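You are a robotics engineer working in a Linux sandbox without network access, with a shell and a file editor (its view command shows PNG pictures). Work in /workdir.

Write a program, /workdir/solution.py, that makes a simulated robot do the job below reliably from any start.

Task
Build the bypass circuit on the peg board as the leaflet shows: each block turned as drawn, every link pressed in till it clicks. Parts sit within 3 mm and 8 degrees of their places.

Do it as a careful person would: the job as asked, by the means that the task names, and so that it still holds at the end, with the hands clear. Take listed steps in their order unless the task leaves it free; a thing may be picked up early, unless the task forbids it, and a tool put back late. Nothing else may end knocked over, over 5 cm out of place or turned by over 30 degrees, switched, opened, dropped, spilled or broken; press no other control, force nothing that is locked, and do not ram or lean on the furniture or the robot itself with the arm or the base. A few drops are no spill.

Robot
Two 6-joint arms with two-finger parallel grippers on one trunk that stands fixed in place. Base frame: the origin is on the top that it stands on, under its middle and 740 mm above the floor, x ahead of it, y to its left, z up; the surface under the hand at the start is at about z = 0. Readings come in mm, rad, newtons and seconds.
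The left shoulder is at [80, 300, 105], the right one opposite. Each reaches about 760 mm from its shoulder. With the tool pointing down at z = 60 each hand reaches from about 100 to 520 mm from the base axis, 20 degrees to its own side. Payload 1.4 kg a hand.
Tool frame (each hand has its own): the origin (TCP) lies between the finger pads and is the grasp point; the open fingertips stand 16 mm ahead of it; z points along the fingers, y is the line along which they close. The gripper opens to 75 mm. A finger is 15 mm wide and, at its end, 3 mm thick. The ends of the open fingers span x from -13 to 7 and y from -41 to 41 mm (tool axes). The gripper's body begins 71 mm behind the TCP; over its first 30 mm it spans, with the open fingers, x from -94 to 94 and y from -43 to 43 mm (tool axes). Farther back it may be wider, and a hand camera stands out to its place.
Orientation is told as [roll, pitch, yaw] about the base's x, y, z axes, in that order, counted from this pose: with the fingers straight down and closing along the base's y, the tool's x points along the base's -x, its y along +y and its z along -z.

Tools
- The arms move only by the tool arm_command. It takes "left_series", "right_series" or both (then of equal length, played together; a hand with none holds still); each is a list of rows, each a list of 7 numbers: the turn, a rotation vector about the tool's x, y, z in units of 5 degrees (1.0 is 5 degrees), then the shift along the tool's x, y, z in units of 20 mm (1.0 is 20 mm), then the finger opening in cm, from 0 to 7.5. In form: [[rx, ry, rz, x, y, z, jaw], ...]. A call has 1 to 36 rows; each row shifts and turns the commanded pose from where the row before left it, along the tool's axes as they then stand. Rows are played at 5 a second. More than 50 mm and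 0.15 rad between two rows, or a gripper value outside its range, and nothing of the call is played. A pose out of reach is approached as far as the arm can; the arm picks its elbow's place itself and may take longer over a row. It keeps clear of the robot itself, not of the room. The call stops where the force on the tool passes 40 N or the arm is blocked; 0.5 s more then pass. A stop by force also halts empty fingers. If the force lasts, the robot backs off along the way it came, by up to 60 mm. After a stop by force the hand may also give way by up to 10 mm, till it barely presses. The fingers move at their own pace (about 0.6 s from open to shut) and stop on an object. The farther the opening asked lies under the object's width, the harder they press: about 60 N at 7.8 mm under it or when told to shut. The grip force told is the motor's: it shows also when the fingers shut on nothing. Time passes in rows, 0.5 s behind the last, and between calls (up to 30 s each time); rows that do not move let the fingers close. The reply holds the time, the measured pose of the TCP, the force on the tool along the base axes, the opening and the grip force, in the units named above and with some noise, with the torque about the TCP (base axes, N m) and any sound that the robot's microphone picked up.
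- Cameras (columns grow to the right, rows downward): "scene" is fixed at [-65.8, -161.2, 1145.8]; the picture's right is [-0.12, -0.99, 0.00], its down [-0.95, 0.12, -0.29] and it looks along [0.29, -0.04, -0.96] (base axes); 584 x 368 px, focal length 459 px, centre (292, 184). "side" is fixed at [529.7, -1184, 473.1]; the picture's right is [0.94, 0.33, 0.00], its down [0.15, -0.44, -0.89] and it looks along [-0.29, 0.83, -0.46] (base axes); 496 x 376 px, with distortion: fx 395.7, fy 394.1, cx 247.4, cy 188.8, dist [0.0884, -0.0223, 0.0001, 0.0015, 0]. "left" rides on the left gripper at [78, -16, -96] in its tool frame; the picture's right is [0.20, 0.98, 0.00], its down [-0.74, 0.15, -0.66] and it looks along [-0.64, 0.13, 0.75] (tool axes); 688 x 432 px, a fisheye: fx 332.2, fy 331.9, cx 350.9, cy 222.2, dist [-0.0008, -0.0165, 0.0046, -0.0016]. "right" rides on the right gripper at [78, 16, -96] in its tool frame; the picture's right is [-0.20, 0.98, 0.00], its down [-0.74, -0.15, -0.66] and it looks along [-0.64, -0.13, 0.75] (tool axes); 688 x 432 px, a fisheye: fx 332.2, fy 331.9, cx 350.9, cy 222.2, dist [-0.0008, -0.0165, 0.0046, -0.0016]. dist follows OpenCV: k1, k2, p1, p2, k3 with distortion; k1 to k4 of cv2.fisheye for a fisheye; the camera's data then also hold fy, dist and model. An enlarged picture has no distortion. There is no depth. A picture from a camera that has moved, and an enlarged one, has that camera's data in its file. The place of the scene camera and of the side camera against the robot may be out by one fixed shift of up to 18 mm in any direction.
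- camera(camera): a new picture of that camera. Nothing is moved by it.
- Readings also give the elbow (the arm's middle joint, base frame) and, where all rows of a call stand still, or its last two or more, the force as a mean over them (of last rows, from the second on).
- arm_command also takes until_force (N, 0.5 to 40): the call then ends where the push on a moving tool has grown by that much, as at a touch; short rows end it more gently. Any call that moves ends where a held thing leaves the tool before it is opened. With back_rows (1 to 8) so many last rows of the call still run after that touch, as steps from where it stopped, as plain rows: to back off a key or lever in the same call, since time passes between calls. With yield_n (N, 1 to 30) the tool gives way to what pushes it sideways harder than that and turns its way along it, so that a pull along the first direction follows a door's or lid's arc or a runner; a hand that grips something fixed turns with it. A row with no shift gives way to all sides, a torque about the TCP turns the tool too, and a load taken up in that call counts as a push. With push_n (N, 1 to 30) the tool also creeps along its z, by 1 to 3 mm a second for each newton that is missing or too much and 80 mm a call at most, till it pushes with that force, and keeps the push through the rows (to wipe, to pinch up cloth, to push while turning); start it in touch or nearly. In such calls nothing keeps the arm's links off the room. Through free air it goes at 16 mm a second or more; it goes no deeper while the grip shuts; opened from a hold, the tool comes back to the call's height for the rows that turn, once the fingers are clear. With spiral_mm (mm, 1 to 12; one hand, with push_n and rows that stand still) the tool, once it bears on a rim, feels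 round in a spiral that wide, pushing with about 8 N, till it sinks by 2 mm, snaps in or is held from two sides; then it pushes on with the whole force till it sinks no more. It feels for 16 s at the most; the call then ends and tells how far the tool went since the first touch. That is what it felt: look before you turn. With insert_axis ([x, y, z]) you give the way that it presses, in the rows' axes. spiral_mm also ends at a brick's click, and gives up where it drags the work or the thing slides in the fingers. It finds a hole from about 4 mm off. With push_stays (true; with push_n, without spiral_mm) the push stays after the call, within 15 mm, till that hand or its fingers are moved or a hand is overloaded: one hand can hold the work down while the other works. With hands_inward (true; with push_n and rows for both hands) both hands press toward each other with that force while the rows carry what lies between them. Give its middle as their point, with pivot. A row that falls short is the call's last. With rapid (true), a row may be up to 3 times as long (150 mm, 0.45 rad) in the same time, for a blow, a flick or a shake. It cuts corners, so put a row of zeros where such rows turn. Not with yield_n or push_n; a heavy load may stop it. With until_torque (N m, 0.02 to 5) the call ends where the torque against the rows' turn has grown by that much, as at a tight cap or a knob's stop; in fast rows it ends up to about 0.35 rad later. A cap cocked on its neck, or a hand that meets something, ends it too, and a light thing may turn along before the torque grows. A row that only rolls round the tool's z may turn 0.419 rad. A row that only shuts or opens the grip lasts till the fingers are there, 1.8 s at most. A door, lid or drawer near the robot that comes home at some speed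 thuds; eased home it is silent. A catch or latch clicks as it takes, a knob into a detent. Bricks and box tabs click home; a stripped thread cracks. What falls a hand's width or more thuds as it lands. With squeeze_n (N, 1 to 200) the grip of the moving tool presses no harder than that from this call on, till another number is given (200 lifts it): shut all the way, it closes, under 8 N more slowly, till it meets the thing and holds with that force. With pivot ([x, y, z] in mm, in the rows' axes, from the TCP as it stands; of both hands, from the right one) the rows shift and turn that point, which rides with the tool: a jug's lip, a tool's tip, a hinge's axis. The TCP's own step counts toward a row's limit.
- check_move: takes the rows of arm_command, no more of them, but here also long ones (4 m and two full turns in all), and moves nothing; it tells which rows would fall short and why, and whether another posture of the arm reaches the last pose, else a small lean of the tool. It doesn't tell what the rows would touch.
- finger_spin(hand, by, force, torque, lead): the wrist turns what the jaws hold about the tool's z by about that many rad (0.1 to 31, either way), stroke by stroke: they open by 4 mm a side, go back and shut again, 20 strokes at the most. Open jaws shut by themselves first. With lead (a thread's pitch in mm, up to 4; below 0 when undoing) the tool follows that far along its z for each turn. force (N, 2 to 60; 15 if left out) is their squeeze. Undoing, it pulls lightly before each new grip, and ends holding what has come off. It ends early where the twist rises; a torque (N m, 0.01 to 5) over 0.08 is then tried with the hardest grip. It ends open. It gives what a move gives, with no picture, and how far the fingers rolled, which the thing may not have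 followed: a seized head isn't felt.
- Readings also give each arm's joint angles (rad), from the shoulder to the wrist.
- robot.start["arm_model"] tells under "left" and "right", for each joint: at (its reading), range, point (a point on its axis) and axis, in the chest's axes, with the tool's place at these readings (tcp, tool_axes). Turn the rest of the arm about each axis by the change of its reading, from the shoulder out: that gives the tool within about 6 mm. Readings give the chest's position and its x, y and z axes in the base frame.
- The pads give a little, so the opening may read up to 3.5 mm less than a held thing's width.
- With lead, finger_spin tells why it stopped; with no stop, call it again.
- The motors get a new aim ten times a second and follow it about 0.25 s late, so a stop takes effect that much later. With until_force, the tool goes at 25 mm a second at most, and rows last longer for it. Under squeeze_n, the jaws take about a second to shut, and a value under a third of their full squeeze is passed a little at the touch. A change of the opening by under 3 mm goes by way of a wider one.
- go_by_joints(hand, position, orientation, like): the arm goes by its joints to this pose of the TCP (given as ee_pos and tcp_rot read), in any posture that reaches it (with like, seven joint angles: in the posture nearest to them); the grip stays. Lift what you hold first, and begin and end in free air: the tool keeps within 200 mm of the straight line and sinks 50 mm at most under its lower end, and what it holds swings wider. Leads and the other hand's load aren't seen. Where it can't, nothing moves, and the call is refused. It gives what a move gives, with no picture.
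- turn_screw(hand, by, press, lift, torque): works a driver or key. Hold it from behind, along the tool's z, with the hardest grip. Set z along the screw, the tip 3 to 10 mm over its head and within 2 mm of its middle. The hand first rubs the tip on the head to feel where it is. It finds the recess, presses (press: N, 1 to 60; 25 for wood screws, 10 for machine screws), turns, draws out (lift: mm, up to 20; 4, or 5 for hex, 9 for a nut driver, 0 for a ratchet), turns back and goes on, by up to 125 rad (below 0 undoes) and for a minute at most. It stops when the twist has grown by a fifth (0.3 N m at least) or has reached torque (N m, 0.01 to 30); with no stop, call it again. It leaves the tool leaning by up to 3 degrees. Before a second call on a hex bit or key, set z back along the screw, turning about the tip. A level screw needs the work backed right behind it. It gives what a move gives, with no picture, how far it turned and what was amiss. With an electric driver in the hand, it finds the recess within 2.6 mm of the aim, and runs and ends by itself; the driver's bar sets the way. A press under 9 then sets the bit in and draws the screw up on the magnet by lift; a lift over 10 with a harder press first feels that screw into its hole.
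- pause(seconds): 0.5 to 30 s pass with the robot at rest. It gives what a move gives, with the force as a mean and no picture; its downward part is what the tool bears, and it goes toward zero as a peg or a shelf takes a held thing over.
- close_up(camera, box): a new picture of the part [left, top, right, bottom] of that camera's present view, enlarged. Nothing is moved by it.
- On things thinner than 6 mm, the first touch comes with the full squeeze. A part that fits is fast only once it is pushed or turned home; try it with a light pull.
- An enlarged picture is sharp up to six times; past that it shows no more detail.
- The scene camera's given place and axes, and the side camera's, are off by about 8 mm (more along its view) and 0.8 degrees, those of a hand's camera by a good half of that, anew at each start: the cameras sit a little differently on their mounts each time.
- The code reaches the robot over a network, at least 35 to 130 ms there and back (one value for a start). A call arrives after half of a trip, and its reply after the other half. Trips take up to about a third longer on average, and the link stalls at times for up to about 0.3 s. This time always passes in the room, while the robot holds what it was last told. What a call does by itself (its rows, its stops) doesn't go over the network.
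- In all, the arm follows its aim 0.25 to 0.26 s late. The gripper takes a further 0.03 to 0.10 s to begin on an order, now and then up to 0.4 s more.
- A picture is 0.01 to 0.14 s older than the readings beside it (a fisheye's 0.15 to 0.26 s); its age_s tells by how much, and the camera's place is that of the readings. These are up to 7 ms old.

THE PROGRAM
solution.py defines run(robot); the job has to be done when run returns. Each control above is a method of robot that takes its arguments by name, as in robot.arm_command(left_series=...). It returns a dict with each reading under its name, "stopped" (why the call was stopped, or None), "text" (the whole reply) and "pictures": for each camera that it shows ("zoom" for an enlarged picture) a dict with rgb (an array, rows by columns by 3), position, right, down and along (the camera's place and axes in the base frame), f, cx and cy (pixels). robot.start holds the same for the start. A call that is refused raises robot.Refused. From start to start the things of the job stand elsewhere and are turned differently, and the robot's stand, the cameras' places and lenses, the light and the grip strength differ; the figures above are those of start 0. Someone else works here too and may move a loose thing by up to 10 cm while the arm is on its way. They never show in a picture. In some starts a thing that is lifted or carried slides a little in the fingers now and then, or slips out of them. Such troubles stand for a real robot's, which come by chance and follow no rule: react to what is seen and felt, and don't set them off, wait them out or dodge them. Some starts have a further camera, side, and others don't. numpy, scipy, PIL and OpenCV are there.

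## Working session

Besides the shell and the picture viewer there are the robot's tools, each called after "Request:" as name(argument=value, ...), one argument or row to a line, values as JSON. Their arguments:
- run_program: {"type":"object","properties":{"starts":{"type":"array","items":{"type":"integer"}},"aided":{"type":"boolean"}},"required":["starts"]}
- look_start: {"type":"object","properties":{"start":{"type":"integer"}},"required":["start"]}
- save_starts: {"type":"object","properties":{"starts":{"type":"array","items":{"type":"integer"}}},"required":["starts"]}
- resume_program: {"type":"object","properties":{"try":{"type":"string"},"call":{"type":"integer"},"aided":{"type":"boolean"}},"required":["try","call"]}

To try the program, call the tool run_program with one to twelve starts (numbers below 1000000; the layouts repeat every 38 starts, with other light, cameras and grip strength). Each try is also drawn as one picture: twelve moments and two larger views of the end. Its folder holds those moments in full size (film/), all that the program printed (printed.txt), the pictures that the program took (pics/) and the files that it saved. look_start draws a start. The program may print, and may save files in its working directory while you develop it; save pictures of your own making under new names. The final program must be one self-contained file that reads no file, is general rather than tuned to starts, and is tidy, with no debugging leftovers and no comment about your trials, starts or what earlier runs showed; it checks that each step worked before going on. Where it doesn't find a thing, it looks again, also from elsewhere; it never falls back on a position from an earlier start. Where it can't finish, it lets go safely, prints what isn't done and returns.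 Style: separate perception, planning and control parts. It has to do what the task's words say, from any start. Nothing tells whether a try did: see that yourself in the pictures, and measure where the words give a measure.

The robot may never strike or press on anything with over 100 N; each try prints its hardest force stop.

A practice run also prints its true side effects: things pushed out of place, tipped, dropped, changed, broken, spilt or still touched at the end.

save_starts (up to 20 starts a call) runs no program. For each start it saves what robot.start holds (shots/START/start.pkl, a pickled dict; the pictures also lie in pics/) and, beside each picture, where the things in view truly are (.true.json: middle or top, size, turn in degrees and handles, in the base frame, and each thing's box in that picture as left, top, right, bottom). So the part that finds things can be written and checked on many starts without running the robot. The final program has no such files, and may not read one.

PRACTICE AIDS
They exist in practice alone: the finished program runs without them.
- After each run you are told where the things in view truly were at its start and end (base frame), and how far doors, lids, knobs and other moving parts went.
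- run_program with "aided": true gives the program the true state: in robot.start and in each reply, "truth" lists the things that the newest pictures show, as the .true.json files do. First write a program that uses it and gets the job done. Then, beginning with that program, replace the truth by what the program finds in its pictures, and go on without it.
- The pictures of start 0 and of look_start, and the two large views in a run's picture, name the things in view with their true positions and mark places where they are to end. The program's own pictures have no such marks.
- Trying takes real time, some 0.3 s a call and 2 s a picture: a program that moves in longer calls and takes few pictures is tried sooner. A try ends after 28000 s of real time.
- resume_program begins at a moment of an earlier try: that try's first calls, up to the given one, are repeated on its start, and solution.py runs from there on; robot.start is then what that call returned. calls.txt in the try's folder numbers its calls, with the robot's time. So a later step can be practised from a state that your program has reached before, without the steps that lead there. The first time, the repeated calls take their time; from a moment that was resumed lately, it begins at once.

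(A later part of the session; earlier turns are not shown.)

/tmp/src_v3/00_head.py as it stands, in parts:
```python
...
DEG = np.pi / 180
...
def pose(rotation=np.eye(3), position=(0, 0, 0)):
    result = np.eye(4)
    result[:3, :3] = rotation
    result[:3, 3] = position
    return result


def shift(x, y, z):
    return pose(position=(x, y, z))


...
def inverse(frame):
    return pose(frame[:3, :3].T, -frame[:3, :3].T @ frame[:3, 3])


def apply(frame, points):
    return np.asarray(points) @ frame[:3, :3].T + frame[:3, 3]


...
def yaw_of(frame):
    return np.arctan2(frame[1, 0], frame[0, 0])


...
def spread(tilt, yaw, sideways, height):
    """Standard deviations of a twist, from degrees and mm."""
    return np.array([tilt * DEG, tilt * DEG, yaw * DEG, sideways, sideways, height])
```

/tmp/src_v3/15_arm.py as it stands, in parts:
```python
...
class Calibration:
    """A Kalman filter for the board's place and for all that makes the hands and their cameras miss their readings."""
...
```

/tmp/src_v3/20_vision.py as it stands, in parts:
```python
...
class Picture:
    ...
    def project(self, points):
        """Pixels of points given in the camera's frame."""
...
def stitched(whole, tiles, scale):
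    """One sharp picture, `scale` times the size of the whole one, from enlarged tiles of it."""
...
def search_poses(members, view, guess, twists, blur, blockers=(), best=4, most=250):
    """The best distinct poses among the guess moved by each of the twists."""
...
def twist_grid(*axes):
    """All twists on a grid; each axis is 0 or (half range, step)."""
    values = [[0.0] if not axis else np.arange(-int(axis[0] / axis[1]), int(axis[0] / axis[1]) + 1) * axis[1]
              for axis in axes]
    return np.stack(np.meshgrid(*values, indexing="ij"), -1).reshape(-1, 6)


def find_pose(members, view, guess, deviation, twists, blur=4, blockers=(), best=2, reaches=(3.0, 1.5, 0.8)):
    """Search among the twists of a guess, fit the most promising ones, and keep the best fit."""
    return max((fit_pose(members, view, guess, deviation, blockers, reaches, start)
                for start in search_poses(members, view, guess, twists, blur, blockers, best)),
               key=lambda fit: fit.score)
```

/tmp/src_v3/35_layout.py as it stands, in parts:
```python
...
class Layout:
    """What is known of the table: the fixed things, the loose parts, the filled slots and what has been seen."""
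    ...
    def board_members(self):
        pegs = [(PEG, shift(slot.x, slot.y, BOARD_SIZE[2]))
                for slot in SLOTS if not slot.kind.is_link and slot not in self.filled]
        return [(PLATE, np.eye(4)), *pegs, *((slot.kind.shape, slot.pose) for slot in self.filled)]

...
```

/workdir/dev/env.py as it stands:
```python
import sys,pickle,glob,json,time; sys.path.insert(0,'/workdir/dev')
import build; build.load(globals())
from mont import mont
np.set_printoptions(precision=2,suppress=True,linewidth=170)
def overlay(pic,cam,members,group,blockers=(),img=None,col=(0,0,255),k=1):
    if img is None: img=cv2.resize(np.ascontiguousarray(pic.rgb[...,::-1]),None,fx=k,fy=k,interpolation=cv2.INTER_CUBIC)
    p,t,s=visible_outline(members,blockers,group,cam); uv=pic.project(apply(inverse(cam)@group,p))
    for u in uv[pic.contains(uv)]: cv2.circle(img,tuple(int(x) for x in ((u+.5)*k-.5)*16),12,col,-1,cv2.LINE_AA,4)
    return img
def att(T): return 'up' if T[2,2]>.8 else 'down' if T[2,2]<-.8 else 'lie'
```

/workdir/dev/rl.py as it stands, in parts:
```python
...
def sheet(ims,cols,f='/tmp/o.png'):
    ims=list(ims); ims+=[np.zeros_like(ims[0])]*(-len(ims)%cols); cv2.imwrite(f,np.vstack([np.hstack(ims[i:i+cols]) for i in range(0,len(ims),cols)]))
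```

View /workdir/runs/042_start787/film.png

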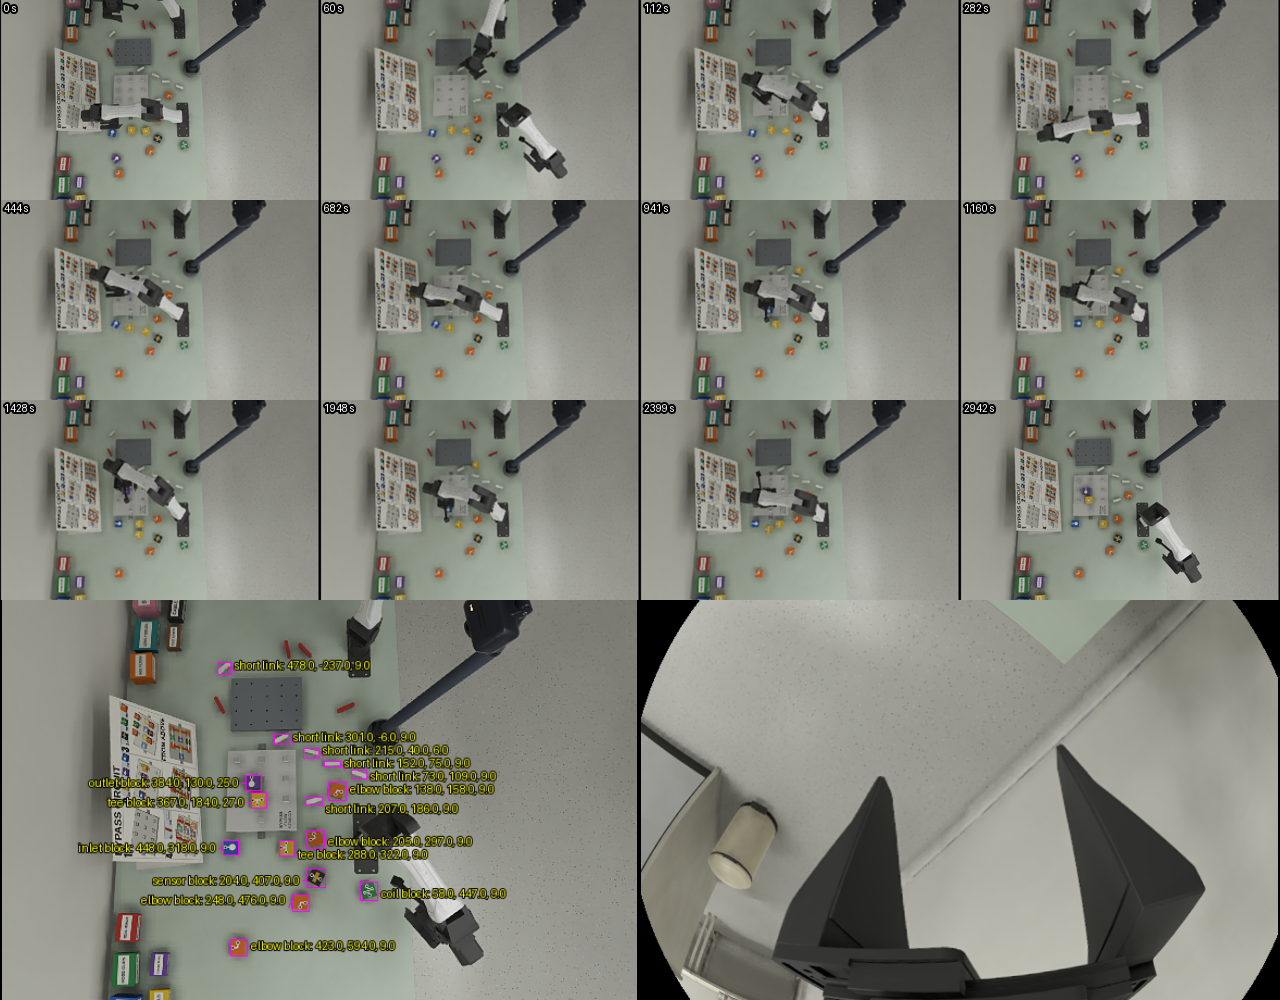

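```bash
cd /workdir; cat src/20_vision.py
```

```text
# ======================================================================
# Perception: pictures and the fitting of shapes to their edges
# ======================================================================

class Picture:
    """A camera picture with its lens model."""

    def __init__(self, data):
        self.rgb = data["rgb"]
        self.height, self.width = self.rgb.shape[:2]
        self.focal = np.array([data["f"], data.get("fy", data["f"])])
        self.centre = np.array([data["cx"], data["cy"]]) - 0.5
        self.fisheye = data["dist"] if data.get("model") == "fisheye" else None
        u, _, vt = np.linalg.svd(np.stack([data["right"], data["down"], data["along"]], 1))
        self.told = pose(u @ vt, data["position"])
        self.smooth = cv2.GaussianBlur(self.rgb.astype(np.float32), (0, 0), 0.7)
        self._maps = {}

    def project(self, points):
        """Pixels of points given in the camera's frame."""
        if self.fisheye is None:
            return points[..., :2] / np.maximum(points[..., 2:], 1e-3) * self.focal + self.centre
        x, y, z = points[..., 0], points[..., 1], points[..., 2]
        radius = np.sqrt(x * x + y * y) + 1e-9
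        angle = np.minimum(np.arctan2(radius, z), 1.5)
        square, (k1, k2, k3, k4) = angle * angle, self.fisheye
        scale = angle * (1 + square * (k1 + square * (k2 + square * (k3 + square * k4)))) / radius
        return np.stack([x * scale * self.focal[0] + self.centre[0], y * scale * self.focal[1] + self.centre[1]], -1)

    def contains(self, pixels, border=3):
        u, v = pixels[..., 0], pixels[..., 1]
        inside = (u > border) & (v > border) & (u < self.width - 1 - border) & (v < self.height - 1 - border)
        if self.fisheye is not None:
            inside &= (u - self.centre[0]) ** 2 + (v - self.centre[1]) ** 2 < self.focal[0] ** 2
        return inside

    def sample(self, pixels):
        grid = pixels.astype(np.float32)
        return cv2.remap(self.smooth, grid[..., 0], grid[..., 1], cv2.INTER_LINEAR, borderMode=cv2.BORDER_REPLICATE)

    def edge_offsets(self, pixels, normals, signs, reach, keep=4):
        """The strongest edges across each pixel: offsets along the normal, and strengths."""
        steps = np.arange(-reach - 2, reach + 3)
        line = pixels[:, None] + steps[:, None] * normals[:, None]
        along = normals[:, None, ::-1] * [1, -1]
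        profile = sum(self.sample(line + s * along) for s in (-1.5, 0, 1.5)) / 3
        slope = (profile[:, 2:] - profile[:, :-2]) / 2
        bright = slope.mean(-1)
        tint = np.linalg.norm(slope - bright[..., None], axis=-1)
        strength = np.where(signs[:, None] == 0, np.hypot(bright, 1.5 * tint), np.maximum(bright * signs[:, None], 0))
        left, middle, right = strength[:, :-2], strength[:, 1:-1], strength[:, 2:]
        peaks = np.where((middle > left) & (middle >= right), middle, 0)
        offsets = steps[2:-2] + 0.5 * (left - right) / np.minimum(left - 2 * middle + right, -1e-6)
        best = np.argsort(-peaks, 1)[:, :keep]
        return np.take_along_axis(offsets, best, 1), np.take_along_axis(peaks, best, 1)

    def edge_maps(self, blur):
        """Edge evidence for eight directions of the normal, spread over `blur` pixels."""
        if blur in self._maps:
            return self._maps[blur]
        gx, gy = (cv2.Sobel(self.smooth, cv2.CV_32F, *order, scale=1 / 8) for order in ((1, 0), (0, 1)))
        xx, xy, yy = (cv2.transform(a * b, np.ones((1, 3))) for a, b in ((gx, gx), (gx, gy), (gy, gy)))
        slopes = [np.sqrt(np.abs(math.cos(a) ** 2 * xx + math.sin(2 * a) * xy + math.sin(a) ** 2 * yy))
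                  for a in np.arange(8) * np.pi / 8]
        maps = []
        for index, across in enumerate(slopes):
            evidence = np.clip(cv2.GaussianBlur(across - 1.5 * slopes[index - 4], (0, 0), 1.0) / 5, 0, 1)
            evidence = cv2.dilate(evidence, np.ones((2 * int(blur / 2) + 1,) * 2, np.uint8))
            maps.append(cv2.GaussianBlur(evidence, (0, 0), blur / 2))
        return self._maps.setdefault(blur, np.array(maps))


def stitched(whole, tiles, scale):
    """One sharp picture, `scale` times the size of the whole one, from enlarged tiles of it."""
    rgb = cv2.resize(whole["rgb"], None, fx=scale, fy=scale, interpolation=cv2.INTER_CUBIC)
    lens = {key: whole[key] * scale for key in ("f", "cx", "cy")}
    for tile in tiles:
        zoom = lens["f"] / tile["f"]
        warp = np.array([[zoom, 0, lens["cx"] - 0.5 - zoom * (tile["cx"] - 0.5)],
                         [0, zoom, lens["cy"] - 0.5 - zoom * (tile["cy"] - 0.5)]])
        ones = np.ones(tile["rgb"].shape[:2], np.uint8)
        covered = cv2.warpAffine(ones, warp, rgb.shape[1::-1], flags=cv2.INTER_NEAREST)
        rgb[covered > 0] = cv2.warpAffine(tile["rgb"], warp, rgb.shape[1::-1], flags=cv2.INTER_CUBIC,
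                                          borderMode=cv2.BORDER_REPLICATE)[covered > 0]
    return Picture({**whole, **lens, "fy": lens["f"], "rgb": rgb})


@dataclass
class Fit:
    pose: np.ndarray          # of the fitted group, in the frame of the view
    information: np.ndarray   # 6 x 6, on a twist in the group's own frame
    support: float            # share of the visible outline that lies on an edge
    firmness: float           # the same share for the edges of the worst supported direction
    count: int                # number of visible outline points
    score: float              # outline points on an edge less those off one, less the strain on the prior

    @property
    def covariance(self):
        return np.linalg.inv(self.information + np.diag(spread(30, 30, 100, 100) ** -2))


def visible_outline(members, blockers, group, camera):
    """Outline of the members (shape, pose in the group) in the group's frame.

    The blocking bodies stand in the same frame as the group and the camera.
    """
    eye = apply(inverse(group), camera[:3, 3])
    found = []
    for index, (shape, frame) in enumerate(members):
        points, tangents, signs = shape.outline(apply(inverse(frame), eye))
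        found.append((apply(frame, points), tangents @ frame[:3, :3].T, signs, np.full(len(signs), index)))
    points, tangents, signs, owners = map(np.concatenate, zip(*found))
    shown = ~hidden(apply(group, points), camera[:3, 3], blockers)
    for index, (shape, frame) in enumerate(members):
        others = shown & (owners != index)
        shown[others] = ~hidden(points[others], eye, [Body(solid, frame, -0.05) for solid in shape.covers])
    return points[shown], tangents[shown], signs[shown]


def image_normals(picture, seen, points, tangents):
    """Pixels of outline points and the unit normals to the left of their tangents."""
    pixels = picture.project(apply(seen, points))
    along = unit(picture.project(apply(seen, points + 0.05 * tangents)) - pixels)
    return pixels, along[..., ::-1] * [1, -1]


def fit_pose(members, view, guess, deviation, blockers=(), reaches=(3.0, 1.5, 0.8), start=None):
    """Fit a rigid group of shapes to the edges in a view (picture, camera pose).

    The guess with its deviation (of a twist in the group's frame) is the prior.
    Edges are sought within each of the reaches (mm) in turn.
    """
    picture, camera = view
    prior = np.diag(1 / np.square(deviation))
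    group = guess if start is None else start
    for reach in reaches:
        points, tangents, signs = visible_outline(members, blockers, group, camera)
        seen = inverse(camera) @ group
        pixels, normals = image_normals(picture, seen, points, tangents)
        inside = picture.contains(pixels)
        if inside.sum() < 8:
            return Fit(guess, np.zeros((6, 6)), 0.0, 0.0, 0, 0.0)
        points, pixels, normals, signs = points[inside], pixels[inside], normals[inside], signs[inside]
        motion = np.stack([np.sum((picture.project(apply(seen, points + 0.01 * axis)) - pixels) * normals, 1) / 0.01
                           for axis in np.eye(3)], 1)
        rows, scales = np.hstack([np.cross(points, motion), motion]), np.linalg.norm(motion, axis=1)
        window = np.maximum(reach * scales, 2.0)
        offsets, strengths = picture.edge_offsets(pixels, normals, signs, int(np.ceil(window.max())))
        strengths = np.where(np.abs(offsets) <= window[:, None], strengths, 0)
        trust = np.clip((strengths - 1.2) / 5, 0, 1) * np.sqrt(strengths / (strengths.max(1, keepdims=True) + 1e-6))
        noise = np.hypot(0.45, 0.1 * scales)
        away = pose_twist(inverse(guess) @ group)
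        step = np.zeros(6)
        for narrowing in (0.6, 0.45, 0.33, 0.25, 0.2, 0.2):
            width = np.hypot(noise, narrowing * reach * scales)
            errors = offsets - (rows @ step)[:, None]
            weights = trust * np.exp(-0.5 * (errors / width[:, None]) ** 2)
            chosen = np.arange(len(rows)), weights.argmax(1)
            weight = weights[chosen] / (6 * width ** 2)
            information = rows.T @ (rows * weight[:, None])
            step = np.linalg.solve(information + prior, rows.T @ (weight * offsets[chosen]) - prior @ away)
        group = group @ twist_pose(step)
    closeness = (np.exp(-(errors / (2 * width[:, None])) ** 4) * np.clip(strengths - 1.2, 0, 1)).max(1)
    strain = (away + step) @ prior @ (away + step)
    firmness = np.linalg.eigvals(np.linalg.solve(normals.T @ normals + np.eye(2), normals.T * closeness @ normals))
    return Fit(group, information, closeness.mean(), firmness.real.min(), len(rows),
               np.sum(2 * closeness - 1) - 1.5 * strain)


def edge_evidence(picture, pixels, normals, blur):
    """How well outlines (their points along the last axis but one) lie on the picture's edges."""
    bins = np.round(np.arctan2(normals[..., 1], normals[..., 0]) * 8 / np.pi).astype(int) % 8
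    cells = (pixels + 0.5).astype(int)
    evidence = picture.edge_maps(blur).take((bins * picture.height + cells[..., 1]) * picture.width + cells[..., 0],
                                            mode="clip")
    return np.where(picture.contains(pixels), evidence, 0.15).mean(-1)


def search_poses(members, view, guess, twists, blur, blockers=(), best=4, most=250):
    """The best distinct poses among the guess moved by each of the twists."""
    picture, camera = view
    points, tangents, _ = visible_outline(members, blockers, guess, camera)
    seen = inverse(camera) @ guess
    inside = np.flatnonzero(picture.contains(picture.project(apply(seen, points))))
    if len(inside) < 10:
        return [guess]
    picked = inside[np.linspace(0, len(inside) - 1, min(most, len(inside))).astype(int)]
    points, tangents = points[picked], tangents[picked]
    scores, probes = [], []
    for chunk in np.array_split(twists, len(twists) // 1000 + 1):
        turns = turn(chunk[:, :3]).transpose(0, 2, 1)
        pixels, normals = image_normals(picture, seen, points @ turns + chunk[:, None, 3:], tangents @ turns)
        scores.append(edge_evidence(picture, pixels, normals, blur))
        probes.append(pixels[:, ::max(1, len(points) // 8)].astype(np.float32))
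    scores, probes = np.concatenate(scores), np.concatenate(probes)
    found = []
    for _ in range(best):
        top = scores.argmax()
        found.append(guess @ twist_pose(twists[top]))
        scores[lengths(probes - probes[top]).max(1) < 2 * blur] = -1
    return found


def twist_grid(*axes):
    """All twists on a grid; each axis is 0 or (half range, step)."""
    values = [[0.0] if not axis else np.arange(-int(axis[0] / axis[1]), int(axis[0] / axis[1]) + 1) * axis[1]
              for axis in axes]
    return np.stack(np.meshgrid(*values, indexing="ij"), -1).reshape(-1, 6)


def find_pose(members, view, guess, deviation, twists, blur=4, blockers=(), best=2, reaches=(3.0, 1.5, 0.8)):
    """Search among the twists of a guess, fit the most promising ones, and keep the best fit."""
    return max((fit_pose(members, view, guess, deviation, blockers, reaches, start)
                for start in search_poses(members, view, guess, twists, blur, blockers, best)),
               key=lambda fit: fit.score)
```

```bash
cd /workdir; sed -n '/^class Calibration/,$p' src/15_arm.py; sed -n '/^class Layout/,/def see_fixed_things/p' src/35_layout.py; cat dev/rl.py; cat dev/trace.py; cat runs/042_start787/pics/028_right.json; cat runs/042_start787/pics/012_zoom.json
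```

```text
class Calibration:
    """A Kalman filter for the board's place and for all that makes the hands and their cameras miss their readings."""
    BOARD, STAND, SAG = slice(0, 3), slice(3, 6), slice(6, 10)
    OFFSETS, MOUNT = {1: slice(10, 16), -1: slice(22, 28)}, {1: slice(16, 22), -1: slice(28, 34)}

    def __init__(self):
        self.state = np.zeros(34)
        self.state[self.SAG] = np.array([0.1, 0.15, 0.6, 0.7]) * DEG      # for each 100 mm of lever
        arm = [*np.array([1.0, 1.0, 1.5, 2.0, 2.0, 2.0]) * DEG, *spread(0.35, 0.35, 3.5, 3.5)]
        self.covariance = np.diag(np.square([30, 30, 3 * DEG, 0.8 * DEG, 0.8 * DEG, 3.0,
                                             *np.array([0.06, 0.15, 0.3, 0.4]) * DEG, *arm, *arm]))

    def board(self, state=None):
        return flat_pose(*(self.state if state is None else state)[self.BOARD])

    def offsets(self, side):
        return self.state[self.OFFSETS[side]]

    def mount(self, side, state=None):
        return MOUNTS[side] @ twist_pose((self.state if state is None else state)[self.MOUNT[side]])

    def tool(self, side, joints, state=None):
        """The tool's pose over the table at these joint readings."""
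        state = self.state if state is None else state
        roll, pitch, height = state[self.STAND]
        joints = joints + state[self.OFFSETS[side]]
        joints[1:5] += state[self.SAG] * sag_levers(side, joints) / 100
        return pose(rot_x(roll) @ rot_y(pitch), (0, 0, height)) @ forward(side, joints)

    def camera(self, side, joints, state=None):
        return self.tool(side, joints, state) @ self.mount(side, state)

    def reading(self, side, joints):
        """The tool's pose as the motors tell it where a faultless arm would have these joint angles."""
        near = joints - self.offsets(side)
        return forward(side, joints) @ inverse(self.tool(side, near)) @ forward(side, near)

    def _jacobian(self, function):
        value = function(self.state)
        nudges = 1e-4 * np.eye(len(self.state))
        return value, np.stack([(function(self.state + nudge) - value) / 1e-4 for nudge in nudges], 1)

    def _update(self, mismatch, noise):
        """Drive mismatch(state) toward zero, unless it is far beyond belief."""
        value, jacobian = self._jacobian(mismatch)
        weight = np.linalg.inv(jacobian @ self.covariance @ jacobian.T + noise)
        if value @ weight @ value > 50:
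            return False
        gain = self.covariance @ jacobian.T @ weight
        self.state = self.state - gain @ value
        self.covariance = self.covariance - gain @ jacobian @ self.covariance
        return True

    def see_fingers(self, side, seen, covariance):
        """`seen` is the tool's pose in its own camera."""
        return self._update(lambda state: pose_twist(self.mount(side, state) @ seen),
                            covariance + np.diag(spread(0.1, 0.1, 0.2, 0.2) ** 2))

    def see_board(self, side, joints, seen, covariance):
        def mismatch(state):
            return pose_twist(inverse(self.board(state)) @ self.camera(side, joints, state) @ seen)
        return self._update(mismatch, covariance + np.diag(spread(0.2, 0.2, 0.7, 0.6) ** 2))

    def doubt(self, side, joints):
        """How far the board may seem moved to this camera: deviations of a twist in the camera's frame."""
        camera = inverse(self.board()) @ self.camera(side, joints)
        _, jacobian = self._jacobian(
            lambda state: pose_twist(inverse(self.camera(side, joints, state)) @ self.board(state) @ camera))
        return np.sqrt(np.diag(jacobian @ self.covariance @ jacobian.T))


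class Layout:
    """What is known of the table: the fixed things, the loose parts, the filled slots and what has been seen."""

    def __init__(self, calibration):
        self.calibration = calibration
        self.rack = self.leaflet = None
        self.clutter, self.loose, self.filled = [], [], []
        self.lost = []            # parts that may turn up again, and then keep their history
        self.hints = []           # what the scene camera could not quite make out as parts, the likeliest first
        self.cell_doubts = np.full(len(TABLE_CELLS), np.inf)   # of the best view of each cell of the table

    @property
    def board(self):
        return self.calibration.board()

    @property
    def cells(self):
        return apply(self.board, TABLE_CELLS)

    def from_board(self, point):
        """A point's x and y in the board's frame."""
        return apply(inverse(self.board), point)[:2]

    def missing(self):
        """How many parts of each kind are not yet on the board."""
        return collections.Counter(slot.kind for slot in SLOTS if slot not in self.filled)

    def uncovered(self):
        """The filled slots that no link lies on."""
        return [slot for slot in self.filled if not any(other.lies_on(slot) for other in self.filled)]

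    def board_members(self):
        pegs = [(PEG, shift(slot.x, slot.y, BOARD_SIZE[2]))
                for slot in SLOTS if not slot.kind.is_link and slot not in self.filled]
        return [(PLATE, np.eye(4)), *pegs, *((slot.kind.shape, slot.pose) for slot in self.filled)]

    def plates(self):
        tabs = [Body(TAB, self.board @ shift(0, side * (BOARD_SIZE[1] / 2 + 11), 0)) for side in (-1, 1)]
        rack = [] if self.rack is None else [Body(RACK.covers[0], self.rack)]
        return [Body(PLATE.covers[0], self.board), *tabs, *rack, *ARM_PLATES]

    def fittings(self):
        """The free pegs and the parts in place."""
        return [Body(shape.covers[0], self.board @ frame) for shape, frame in self.board_members()[1:]]

    def furniture(self):
        leaflet = [] if self.leaflet is None else [Body(LEAFLET_STAND, self.leaflet, 6.0)]
        return [*MAST, Body(WALL, self.board), *self.clutter, *leaflet]

    def fixed_bodies(self):
        return self.plates() + self.fittings() + self.furniture()

    def near(self, point, radius):
        """Which cells of the table lie round a point."""
        return lengths((self.cells - point)[:, :2]) < radius

    def open_table(self):
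        """The cells round the board that have been seen, where a part may be set down if nothing lies there."""
        is_handy = (lengths(TABLE_CELLS) < 360) & (np.abs(TABLE_CELLS[:, 0] + 40) < 210)
        return self.cells[np.isfinite(self.cell_doubts) & is_handy, :2]

    def unseen(self, doubt):
        """The cells where a part could lie within reach, and that have not been seen so closely."""
        within_reach = np.any([self.near(arm_base(side), 720) for side in SIDES.values()], 0)
        cells = self.cells[(self.cell_doubts > doubt) & within_reach]
        feet = [Body(ARM_PLATES[0].solid, plate.pose) for plate in ARM_PLATES]
        return cells[~hidden(cells + (0, 0, 2), np.array([0.0, 0.0, 1e5]), self.furniture() + feet)]

    def see_fixed_things(self, view, robot):
from data import *
class Run:
    def __init__(s,name):
        s.dir=f'/workdir/runs/{name}'; s.log=pickle.load(open(s.dir+'/log.pkl','rb')); s.meta={e[1]:e for e in s.log if e[0] in('pic','scene')}
    def pic(s,n):
        e=s.meta[n]; rgb=cv2.imread(glob.glob(f'{s.dir}/p{n}.*')[0])[...,::-1].copy()
        if e[0]=='pic': return Picture({**e[2],'rgb':rgb})
        return Picture(dict(rgb=rgb,f=e[2][0],cx=e[3][0]+.5,cy=e[3][1]+.5,position=e[4][:3,3],right=e[4][:3,0],down=e[4][:3,1],along=e[4][:3,2]))
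    def get(s,what,n=None): return [e for e in s.log if e[0]==what and (n is None or e[1]==n)]
    def robot(s,n):
        e=s.meta[n]
        if e[0]=='scene': return [b for k in (1,-1) for b in arm_bodies(k,parked(k)+[0,0,0,.05,0,0],75)]
        _,_,_,side,cam,tool,op,q,q2=e; return gripper_blockers(tool,op)+arm_bodies(side,q,op)[:2]+arm_bodies(-side,q2,75)
def restore(d):
    C=Calibration(); C.state=d['state'].copy() if len(d['state'])==34 else np.r_[d['state'][:3],np.zeros(7),d['state'][3:]]
    if d['cov'].shape==C.covariance.shape: C.covariance=d['cov'].copy()
    L=Layout(C); L.rack=d['rack']; L.leaflet=d['leaflet']; L.clutter=[Body(Solid(c,spacing=20.),np.eye(4),5.) for c in d['clutter']]
    L.loose=[Part(NAME[k],p,db,sc) for k,p,db,sc in d['loose']]; L.filled=[SLOTS[i] for i in d['filled']]; L.cell_doubts=d['cell_doubts'].copy() if 'cell_doubts' in d else np.where(d['seen'],3.,np.inf); return L
def ps(p): return f'{p.kind.name[:3]}({p.centre[0]:.0f},{p.centre[1]:.0f},{p.centre[2]:.0f} {att(p.pose)} {yaw_of(p.pose)/DEG:.0f} s{p.score:.0f})'
def crop(p,cam,kind,T,half=60,k=2,dots=True,bl=()):
    im=overlay(p,cam,[(kind.shape,np.eye(4))],T,bl,k=k) if dots else cv2.resize(p.rgb[...,::-1].copy(),None,fx=k,fy=k,interpolation=cv2.INTER_CUBIC)
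    u=np.clip(p.project(apply(inverse(cam)@T,kind.centre)),half,[p.width-half,p.height-half]).astype(int); return im[(u[1]-half)*k:(u[1]+half)*k,(u[0]-half)*k:(u[0]+half)*k].copy()
def label(im,t): cv2.putText(im,t,(2,13),0,.45,(0,255,255),1,cv2.LINE_AA); return im
def sheet(ims,cols,f='/tmp/o.png'):
    ims=list(ims); ims+=[np.zeros_like(ims[0])]*(-len(ims)%cols); cv2.imwrite(f,np.vstack([np.hstack(ims[i:i+cols]) for i in range(0,len(ims),cols)]))
cv2.setNumThreads(1)
import pickle, time, traceback, sys
np.set_printoptions(precision=1,suppress=True,linewidth=200)
OUT=open('out.txt','w'); LOG=[]; T0=time.time(); ST={'calls':0,'pics':0,'clock':0,'depth':0}
def P(*a): print('%4d %4.0f'%(ST['calls'],ST['clock']),' '*ST['depth'],*a,file=OUT,flush=True)
def tw(T): return pose_twist(T)*[57.3,57.3,57.3,1,1,1]
def att(T): return 'up' if T[2,2]>.8 else 'down' if T[2,2]<-.8 else 'lie'
def ps(p): return f'{p.kind.name[:3]}({p.centre[0]:.0f},{p.centre[1]:.0f},{p.centre[2]:.0f} {att(p.pose)} {yaw_of(p.pose)/DEG:.0f} s{p.score:.0f})'
def hook(owner,name,before=None,after=None):
    f=owner[name] if isinstance(owner,dict) else getattr(owner,name)
    def g(*a,**k):
        if before: before(*a,**k)
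        r=f(*a,**k)
        if after: after(r,*a,**k)
        return r
    owner.__setitem__(name,g) if isinstance(owner,dict) else setattr(owner,name,g)
class TimeUp(BaseException): pass
LIMIT=2700
def _call(r,rig,name,**k):
    if time.time()-T0>LIMIT and not ST.get('up'): ST['up']=1; Job.finish=lambda j:print('TIME UP',len(j.layout.filled)); raise TimeUp()
    if name=='arm_command': LOG.append(('cmd',ST['calls']+1,k,{a:b for a,b in r.items() if a not in('text','pictures')}))
    ST['calls']+=1; ST['clock']=r.get('clock',ST['clock'])
    if name in('camera','close_up'): ST['pics']+=1; ST['last']=r['pictures']
    if r.get('truth') and name=='camera': LOG.append(('truth',ST['calls'],r['truth']))
    if any('out of reach' in x for x in r): P('  ! short',[v for x,v in r.items() if 'out of reach' in x][0][:120])
    if (r.get('heard') or r.get('stopped')) and not ST.get('pushing'): P('  !',(r.get('stopped') or '').replace('the force on the tool changed by as much as was asked','touch').split('; the commanded')[0][:150],r.get('heard',''),k.get('until_force'),[r[s+'_ft_force'] for s in SIDES if s+'_series' in k])
hook(Rig,'call',after=_call)
def _pic(r,arm):
    ST['pic']=r; r.n=ST['calls']; cv2.imwrite(f'p{r.n}.png',r.rgb[...,::-1]); d={k:v for k,v in ST['last'][arm.name].items() if k!='rgb'}
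    LOG.append(('pic',r.n,d,arm.side,arm.camera,arm.tool,arm.opening,arm.joints,arm.rig.arms[-arm.side].joints))
hook(Arm,'picture',after=_pic)
def _scene(r,rig): r.n=ST['calls']; cv2.imwrite(f'p{r.n}.png',r.rgb[...,::-1]); LOG.append(('scene',r.n,r.focal,r.centre,r.told))
hook(Rig,'scene_picture',after=_scene)
def snap(L): return dict(state=L.calibration.state.copy(),cov=L.calibration.covariance.copy(),rack=L.rack,leaflet=L.leaflet,clutter=[b.solid.corners for b in L.clutter],loose=[(q.kind.name,q.pose,q.doubt,q.score) for q in L.loose],filled=[SLOTS.index(s) for s in L.filled],cell_doubts=L.cell_doubts.copy())
def _fb(f,L,view,robot,doubt): P(' board p%d'%view[0].n,'%.2f'%f.support,f.count,tw(inverse(L.board)@f.pose),'doubt',doubt*[57,57,57,1,1,1]); LOG.append(('board',view[0].n,view[1],f.pose,snap(L)))
hook(Layout,'fit_board',after=_fb)
def _sp0(L,view,robot,low,high,doubt): LOG.append(('before',view[0].n,view[1],low,high,snap(L),doubt)); ST['t']=time.time()
def _sp(r,L,view,robot,low,high,doubt): P(' parts p%d %.0fs'%(view[0].n,time.time()-ST['t']),*map(ps,r)); LOG.append(('parts',view[0].n,view[1],[(q.kind.name,q.pose) for q in r]))
hook(Layout,'see_parts',_sp0,_sp)
def _zoom(r,arm,body,picture):
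    r=r[1][0]; r.n=ST['calls']; cv2.imwrite(f'p{r.n}.jpg',r.rgb[...,::-1],[1,96]); d={k:v for k,v in ST['last']['zoom'].items() if k!='rgb'}
    LOG.append(('pic',r.n,d,arm.side,arm.camera,arm.tool,arm.opening,arm.joints,arm.rig.arms[-arm.side].joints))
hook(Arm,'two_views',after=_zoom)
hook(globals(),'fit_offered',after=lambda r,wide,close,f,k,place:(P(' offered p%d'%wide[0].n,wide[1][:3,:3].T@(apply(r,k.centre)-apply(place,k.centre))),LOG.append(('offered',wide[0].n,wide[1],k.name,r,place))))
def _fl(r,view,close,tool,opening,kind,held,m): P(' load p%d'%view[0].n,opening,'m' if m else 'new','NONE' if r is None else tw(r@inverse(held))); LOG.append(('load',view[0].n,view[1],kind.name,tool@(held if r is None else r),tool@held,m))
hook(globals(),'fit_load',after=_fl)
hook(globals(),'fit_fingers',after=lambda f,view,tool,o:P(' fingers %.2f'%f.support,tw(inverse(tool)@f.pose)))
hook(globals(),'locate',after=lambda f,*a:P(' locate %.2f'%f.support,tw(f.pose)))
hook(globals(),'find_path',after=lambda r,po,room,a,b,w:r is None and (P(' NOPATH',w,a,b),LOG.append(('nopath',0,po.side,a,b,po.opening))))
hook(Layout,'sits',after=lambda r,L,view,robot,board,slot:(r or P(' sits',r,slot),LOG.append(('sits',view[0].n,view[1],slot.kind.name,board@slot.pose,r))))
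def _ch(p,job,parts): P('plan %.0fs'%(time.time()-ST['t']),len(parts),p and ('LR'[p.side<0],ps(p.part),'axis',p.grasp.axis,'g%.1f c%.1f care%d'%(p.grasp.cost,p.cost,CARES.index(p.care))))
hook(Job,'choose',lambda *a:ST.update(t=time.time()),lambda p,job,parts,*a:_ch(p,job,parts))
hook(globals(),'held_attitude',after=lambda r,c,t,o,k,held:r is held or P(' ROLLED',tw(inverse(held)@r)))
hook(Arm,'grip',before=lambda arm,part,grasp:P(' grip off',tw(inverse(part.pose@grasp.entry)@arm.tool)))
def _tr(job,arm):
    T=job.rig.reply.get('truth'); c=apply(arm.load[0].pose,[0,0,9]) if arm.part else None
    o=[t for t in T or () if t['name']=='outlet block']
    if not o or c is None or arm.part.kind is not WHITE_LINK: return ''
    s=np.array(o[0]['centre'][:2])+[0,30]+[ST['slot'].x,ST['slot'].y]
    t=min([t for t in T if t['name']=='short link'],key=lambda t:np.linalg.norm(t['centre'][:2]-s),default=None)
    return t and np.r_[t['centre'][:2]-s,t['centre'][2]-32,t['yaw']%180-90,t['tilt']]
def _p0(job,arm,T,*a): ST.update(pushing=1,steps=[]); P(' push from',arm.tool[:3,3]-T[:3,3],tw(inverse(T)@arm.tool)[:3],_tr(job,arm))
def _p1(r,job,arm,T,*a): ST.update(pushing=0); P(' pushed',r is None or 'False h%.1f'%r,arm.tool[:3,3]-T[:3,3],' '.join(ST['steps']),_tr(job,arm))
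hook(Job,'press',_p0,_p1)
hook(Arm,'load_error',after=lambda r,arm,T:ST.get('pushing') and ST['steps'].append('%.1f/%.1f/%.0fN'%(*r,arm.rig.reply[arm.name+'_ft_force'][2])))
hook(Job,'seat',lambda job,arm,slot,*a:ST.update(slot=slot))
hook(Job,'seat',lambda job,arm,slot,*a:P('SEAT',slot,'real %.0f'%(time.time()-T0)))
hook(Job,'set_down',lambda job,arm,T:P('SETDOWN',T[:3,3],att(T)))
hook(Job,'hand_over',lambda job,arm,d:P('HANDOVER',d.target[:3,3]))
hook(Job,'lose',lambda job,p:P('LOSE',ps(p)))
hook(Job,'inspect',lambda job,p,k=None:P('INSPECT',p))
hook(Job,'survey',lambda job:P('SURVEY'))
hook(Job,'check_all',lambda job:P('CHECKALL'))
hook(Job,'let_go',lambda job,arm:P('LETGO'))
hook(Layout,'forget',lambda L,p:P(' forget',ps(p)))
hook(Job,'look_further',lambda job,c,a:P('FURTHER',len(c)))
hook(Job,'steady',lambda job:P('RECOVER',sys.exc_info()[1],[(a.opening,a.tool[:3,3]) for a in job.arms.values()]))
hook(Job,'set_up',after=lambda r,job:P('SETUP',job.calibration.state[:3],[job.calibration.offsets(s)/DEG for s in (1,-1)],'real %.0f'%(time.time()-T0)))
_run=run
def run(robot):
    try: _run(robot)
    except TimeUp: P('TIME UP')
    except BaseException: P(traceback.format_exc()); raise
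    finally: P('END real %.0f'%(time.time()-T0)); pickle.dump(LOG,open('log.pkl','wb'))
{"position": [143.3, 83.2, 198.6], "right": [-0.2005, 0.9768, 0.0757], "down": [0.5116, 0.0386, 0.8584], "along": [0.8355, 0.2108, -0.5075], "f": 332.2, "cx": 350.9, "cy": 222.2, "fy": 331.9, "dist": [-0.0008, -0.0165, 0.0046, -0.0016], "model": "fisheye", "age_s": 0.159}{"position": [169.4, 477.5, 1458.0], "right": [-0.9997, 0.023, 0.0], "down": [0.0225, 0.9771, -0.2117], "along": [-0.0049, -0.2116, -0.9773], "f": 1395.8, "cx": 875.8, "cy": 551.9, "age_s": 0.029}
```

```bash
cd /workdir; grep -n "def scene_picture" -A16 solution.py; grep -n "^def locate" -A24 solution.py; grep -n "def fit_board" -A22 solution.py; grep -n "^PLATE\|^PEG\|^BOARD_SIZE\|^TAB\|^RACK" -A1 solution.py; cat dev/data.py; ls runs/042_start787/pics | grep png | head -40 | tr '\n' ' '
```

```text
2117:    def scene_picture(self):
2118-        """The scene camera's view at about a pixel to the millimetre."""
2119-        whole = self.call("camera", camera="scene")["pictures"]["scene"]
2120-        scale = min(4, math.ceil(whole["position"][2] / whole["f"] / 1.1))
2121-        size = np.array(whole["rgb"].shape[1::-1]) / scale
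2122-        boxes = [[*(size * cell).tolist(), *(size * cell + size).tolist()] for cell in np.ndindex(scale, scale)]
2123-        tiles = [self.call("close_up", camera="scene", box=corners)["pictures"]["zoom"] for corners in boxes]
2124-        return stitched(whole, tiles, scale)
2125-
2126-
2127-# ======================================================================
2128-# Control: going about and looking
2129-# ======================================================================
2130-
2131-class Scout:
2132-    """Moves the arms about the table and keeps the layout up to date from their cameras."""
2133-
1146:def locate(members, view, guess, ranges, deviation):
1147-    """Fit a large thing that stands on the table within the ranges of x, y and yaw round a guess."""
1148-    coarse = twist_grid(0, 0, (ranges[2] * DEG, 3 * DEG), (ranges[0], 5), (ranges[1], 5), 0)
1149-    fine = twist_grid(0, 0, (3 * DEG, 0.75 * DEG), (14, 2), (14, 2), 0)
1150-    return max((find_pose(members, view, rough, deviation, fine, best=1, reaches=(5, 3, 2, 1.5))
1151-                for rough in search_poses(members, view, guess, coarse, 8, best=4, most=120)),
1152-               key=lambda fit: fit.score)
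1153-
1154-
1155-def find_clutter(view, board, blockers):
1156-    """Prisms over whatever is bigger than a part, unlike the table, and at its far side."""
1157-    top = TopView(view, board, (220, -TABLE_CORNER[1]), TABLE_CORNER - (20, 0), blockers, coarsest=4.0)
1158-    table = TopView(view, board, (50, -TABLE_CORNER[1]), (250, TABLE_CORNER[1]), blockers).usual
1159-    tints = top.tints(table)
1160-    strange = ((np.abs(tints[..., :2]).max(-1) > 0.2) | (tints[..., 2] < -0.7)) & top.shown
1161-    strange = cv2.morphologyEx(strange.astype(np.uint8), cv2.MORPH_OPEN, np.ones((2, 2)))
1162-    bodies = []
1163-    for contour in cv2.findContours(strange, cv2.RETR_EXTERNAL, cv2.CHAIN_APPROX_SIMPLE)[0]:
1164-        if cv2.contourArea(hull := cv2.convexHull(contour)) * top.CELL ** 2 > 2700:
1165-            columns, rows = cv2.approxPolyDP(hull, 1.5, True)[:, 0].T
1166-            foot = top.points[rows, columns]
1167-            bodies.append(Body(Solid(np.vstack([foot, foot + (0, 0, 55)]), spacing=20.0), np.eye(4), 5.0))
1168-    return bodies
1169-
1170-
1322:    def fit_board(self, view, robot, doubt):
1323-        """The board in a hand's view, given the deviations of a twist of the camera."""
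1324-        camera, members, guess = view[1], self.board_members(), self.board
1325-        screens = robot + [part.body for part in self.loose if part.doubt < 10]
1326-        swing = 2.2 * math.hypot(doubt[:2].max(), doubt[3:5].max() / pose_gap(camera, guess)[0])
1327-        if swing > 1.5 * DEG:
1328-            tilts, rolls, depths = (swing, 1.5 * DEG), (2.2 * doubt[2], 2.5 * DEG), (min(2.2 * doubt[5], 32), 8)
1329-            twists = twist_grid(tilts, tilts, rolls, 0, 0, depths)
1330-            seen = inverse(camera) @ guess
1331-            rough = find_pose([(shape, seen @ frame) for shape, frame in members], view, camera,
1332-                              2 * doubt + spread(0.5, 0.5, 2, 2), twists, 8, screens, 5, (8, 5, 3, 1.5, 1))
1333-            guess = rough.pose @ seen
1334-        return fit_pose(members, view, guess, spread(0.7, 0.7, 2, 2), screens, (3, 2, 1, 0.8))
1335-
1336-    def sits(self, view, robot, board, slot):
1337-        """Whether the slot's part shows in its place, turned as drawn; None if this view can't tell."""
1338-        others = [Body(other.kind.shape.covers[0], board @ other.pose) for other in self.filled if other is not slot]
1339-        place = board @ slot.pose
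1340-        turns = attitudes(slot.kind, tipped=False)
1341-        fit = max((fit_pose([(slot.kind.shape, np.eye(4))], view, place @ pose(rotation), spread(2, 3, 1.5, 1.5),
1342-                            robot + others) for rotation in turns), key=lambda fit: fit.score)
1343-        if share_in_view(slot.kind, fit, view) < 0.45:
1344-            return None
298:BOARD_SIZE = np.array([204.0, 244.0, 12.0])
299:TABLE_CORNER = np.array([420.0, 700.0])      # from the board, which is screwed to the table's middle
300:RACK_SIZE = np.array([216.0, 168.0, 12.0])
301-LEAFLET_WIDTH, LEAFLET_LENGTH, LEAFLET_LEAN = 424.0, 304.0, 0.5
302:PEG_WIDTH, PEG_HEIGHT, PEG_CHAMFER = 18.0, 7.0, 1.6
303-PRINT_SCALE = 10
--
433:PLATE = Shape([rounded_box(*BOARD_SIZE[:2], 0, BOARD_SIZE[2], (2.0, 2.0), 1.5, spacing=3.0, creases=False)],
434-              covers=[standing_box(BOARD_SIZE, spacing=6.0)])
435:PEG = Shape([Solid([(sx * half, sy * half, z) for sx in (-1, 1) for sy in (-1, 1) for half, z in (
436-    (PEG_WIDTH / 2, 0), (PEG_WIDTH / 2, PEG_HEIGHT - PEG_CHAMFER), (PEG_WIDTH / 2 - PEG_CHAMFER, PEG_HEIGHT))])])
437:RACK = Shape([standing_box(RACK_SIZE, spacing=3.0)])
438:TAB = standing_box((26, 24, 6))
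439-LEAFLET_TOP = LEAFLET_LENGTH * np.array([np.sin(LEAFLET_LEAN), 0, np.cos(LEAFLET_LEAN)])
--
1136:TABLE_CELLS = np.insert(np.mgrid[-380:341:20, -660:661:20].reshape(2, -1).T, 2, 0, 1)     # in the board's frame
1137-SCENE_DOUBT, TOUCHED_DOUBT, HAND_DOUBT = 3.0, 2.0, 0.5
from env import *
def tiles(n):
    t=pickle.load(open(glob.glob(f'/workdir/runs/00[567]_start{n}/tiles.pkl')[0],'rb')); return [Picture(c) for c in t]
def truth(n):
    seen={}
    for f in glob.glob(f'/workdir/shots/{n}/pics/*.true.json'):
        for t in json.load(open(f))['things']: seen[(t['name'],tuple(t['centre']))]=t
    return list(seen.values())
def start(n): return pickle.load(open(f'/workdir/shots/{n}/start.pkl','rb'))
KINDS=[INLET, OUTLET, TEE, ELBOW, COIL, SENSOR, WHITE_LINK, RED_LINK]
NAME={k.name:k for k in KINDS}
def scene(n):
    import os
    f=f'/tmp/scene{n}.pkl'
    if not os.path.exists(f):
        t=pickle.load(open(glob.glob(f'/workdir/runs/00[567]_start{n}/tiles.pkl')[0],'rb')); c=t[0]; k=int(np.ceil(c['position'][2]/c['f']/1.1))
        H,W=c['rgb'].shape[:2]; out=cv2.resize(c['rgb'],None,fx=k,fy=k,interpolation=cv2.INTER_CUBIC)
        U,V=np.meshgrid((np.arange(W*k)+.5-c['cx']*k)/(c['f']*k),(np.arange(H*k)+.5-c['cy']*k)/(c['f']*k))
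        for z in t[1:]:
            u=(U*z['f']+z['cx']-.5).astype('f4'); v=(V*z['f']+z['cy']-.5).astype('f4'); h,w=z['rgb'].shape[:2]; m=(u>0)&(u<w-1)&(v>0)&(v<h-1)
            out[m]=cv2.remap(z['rgb'],u,v,cv2.INTER_CUBIC)[m]
        pickle.dump({**c,'rgb':out,'f':c['f']*k,'cx':c['cx']*k,'cy':c['cy']*k},open(f,'wb'))
    return Picture(pickle.load(open(f,'rb')))
000_left.png 000_right.png 000_scene.png 000_side.png 002_left.png 007_right.png 011_scene.png 012_zoom.png 013_zoom.png 014_zoom.png 015_zoom.png 016_zoom.png 017_zoom.png 018_zoom.png 019_zoom.png 020_zoom.png 028_right.png 033_right.png 037_right.png 040_right.png 044_right.png 058_left.png 062_left.png 067_left.png 071_left.png 076_left.png 081_left.png 085_left.png 088_left.png 092_left.png 095_left.png 1002_left.png 1006_left.png 1010_left.png 1013_left.png 1016_left.png 1019_left.png 1028_left.png 1029_zoom.png 1034_left.png 
```

```bash
cd /workdir/dev; export OMP_NUM_THREADS=1; cat > cleanrun.py <<'EOF'
# helpers for runs of the clean file: pictures from pics/
from rl import *
import os
def load(f):
    d=json.load(open(f[:-4]+'.json')); return {**d,'rgb':cv2.imread(f)[...,::-1].copy()}
def pics(run):
    return sorted(glob.glob(f'/workdir/runs/{run}/pics/*.png'),key=lambda f:int(os.path.basename(f).split('_')[0]))
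def first_scene(run):
    fs=[f for f in pics(run) if not os.path.basename(f).startswith('000')]
    i=[k for k,f in enumerate(fs) if f.endswith('scene.png')][0]; whole=load(fs[i]); scale=min(4, math.ceil(whole["position"][2] / whole["f"] / 1.1))
    return stitched(whole,[load(f) for f in fs[i+1:i+1+scale*scale]],scale), fs[i+1+scale*scale:]
EOF
cat > b787.py <<'EOF'
from cleanrun import *
p,rest=first_scene('042_start787'); C=Calibration(); L=Layout(C); M=L.board_members(); v=(p,p.told)
guess=shift(320,0,0); ranges=(120,440,6); dev=spread(0.8,2,10,10)
coarse = twist_grid(0, 0, (ranges[2] * DEG, 3 * DEG), (ranges[0], 5), (ranges[1], 5), 0)
fine = twist_grid(0, 0, (3 * DEG, 0.75 * DEG), (14, 2), (14, 2), 0)
fits=[]
for r in search_poses(M,v,guess,coarse,8,best=8,most=120):
    f=find_pose(M,v,r,dev,fine,best=1,reaches=(5,3,2,1.5)); fits.append(f); print(r[:3,3],yaw_of(r)/DEG,'->',f.pose[:3,3].round(1),round(yaw_of(f.pose)/DEG,1),'%.2f %.2f'%(f.support,f.firmness),f.count,round(f.score))
f=max(fits[:4],key=lambda f:f.score)
im=overlay(p,p.told,M,f.pose,(),k=2); u=p.project(apply(inverse(p.told),f.pose[:3,3])).astype(int)
cv2.imwrite('/tmp/o.png',im[(u[1]-230)*2:(u[1]+170)*2,(u[0]-200)*2:(u[0]+200)*2])
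ims=[cv2.imread(x) for x in rest[:12]]; print([os.path.basename(x) for x in rest[:12]])
sheet([cv2.resize(i,None,fx=.7,fy=.7,interpolation=cv2.INTER_AREA) for i in ims if i.shape==ims[0].shape],3,'/tmp/o2.png')
EOF
python3 b787.py
```

```text
[330. 130.   0.] 0.0 -> [331.9 128.9  -1.6] -0.3 0.77 0.72 1524 823
[335. 130.   0.] -6.000000000000001 -> [331.9 128.9  -1.6] -0.3 0.77 0.72 1524 808
[330.  70.   0.] 0.0 -> [331.8  69.   -1.9] -0.1 0.56 0.55 1526 190
[330. 125.   0.] 6.000000000000001 -> [331.9 128.9  -1.6] -0.3 0.77 0.72 1524 809
[330. 190.   0.] 0.0 -> [332.2 188.9  -1.8] -0.4 0.55 0.52 1524 139
[260. 130.   0.] -3.0 -> [260.1 129.2  -1.1] -0.4 0.49 0.40 1524 -40
[335. 190.   0.] -6.000000000000001 -> [332.2 188.9  -1.7] -0.4 0.55 0.52 1524 126
[330.  65.   0.] -6.000000000000001 -> [331.8  69.   -1.9] -0.2 0.56 0.55 1526 169
['028_right.png', '033_right.png', '037_right.png', '040_right.png', '044_right.png', '058_left.png', '062_left.png', '067_left.png', '071_left.png', '076_left.png', '081_left.png', '085_left.png']
```

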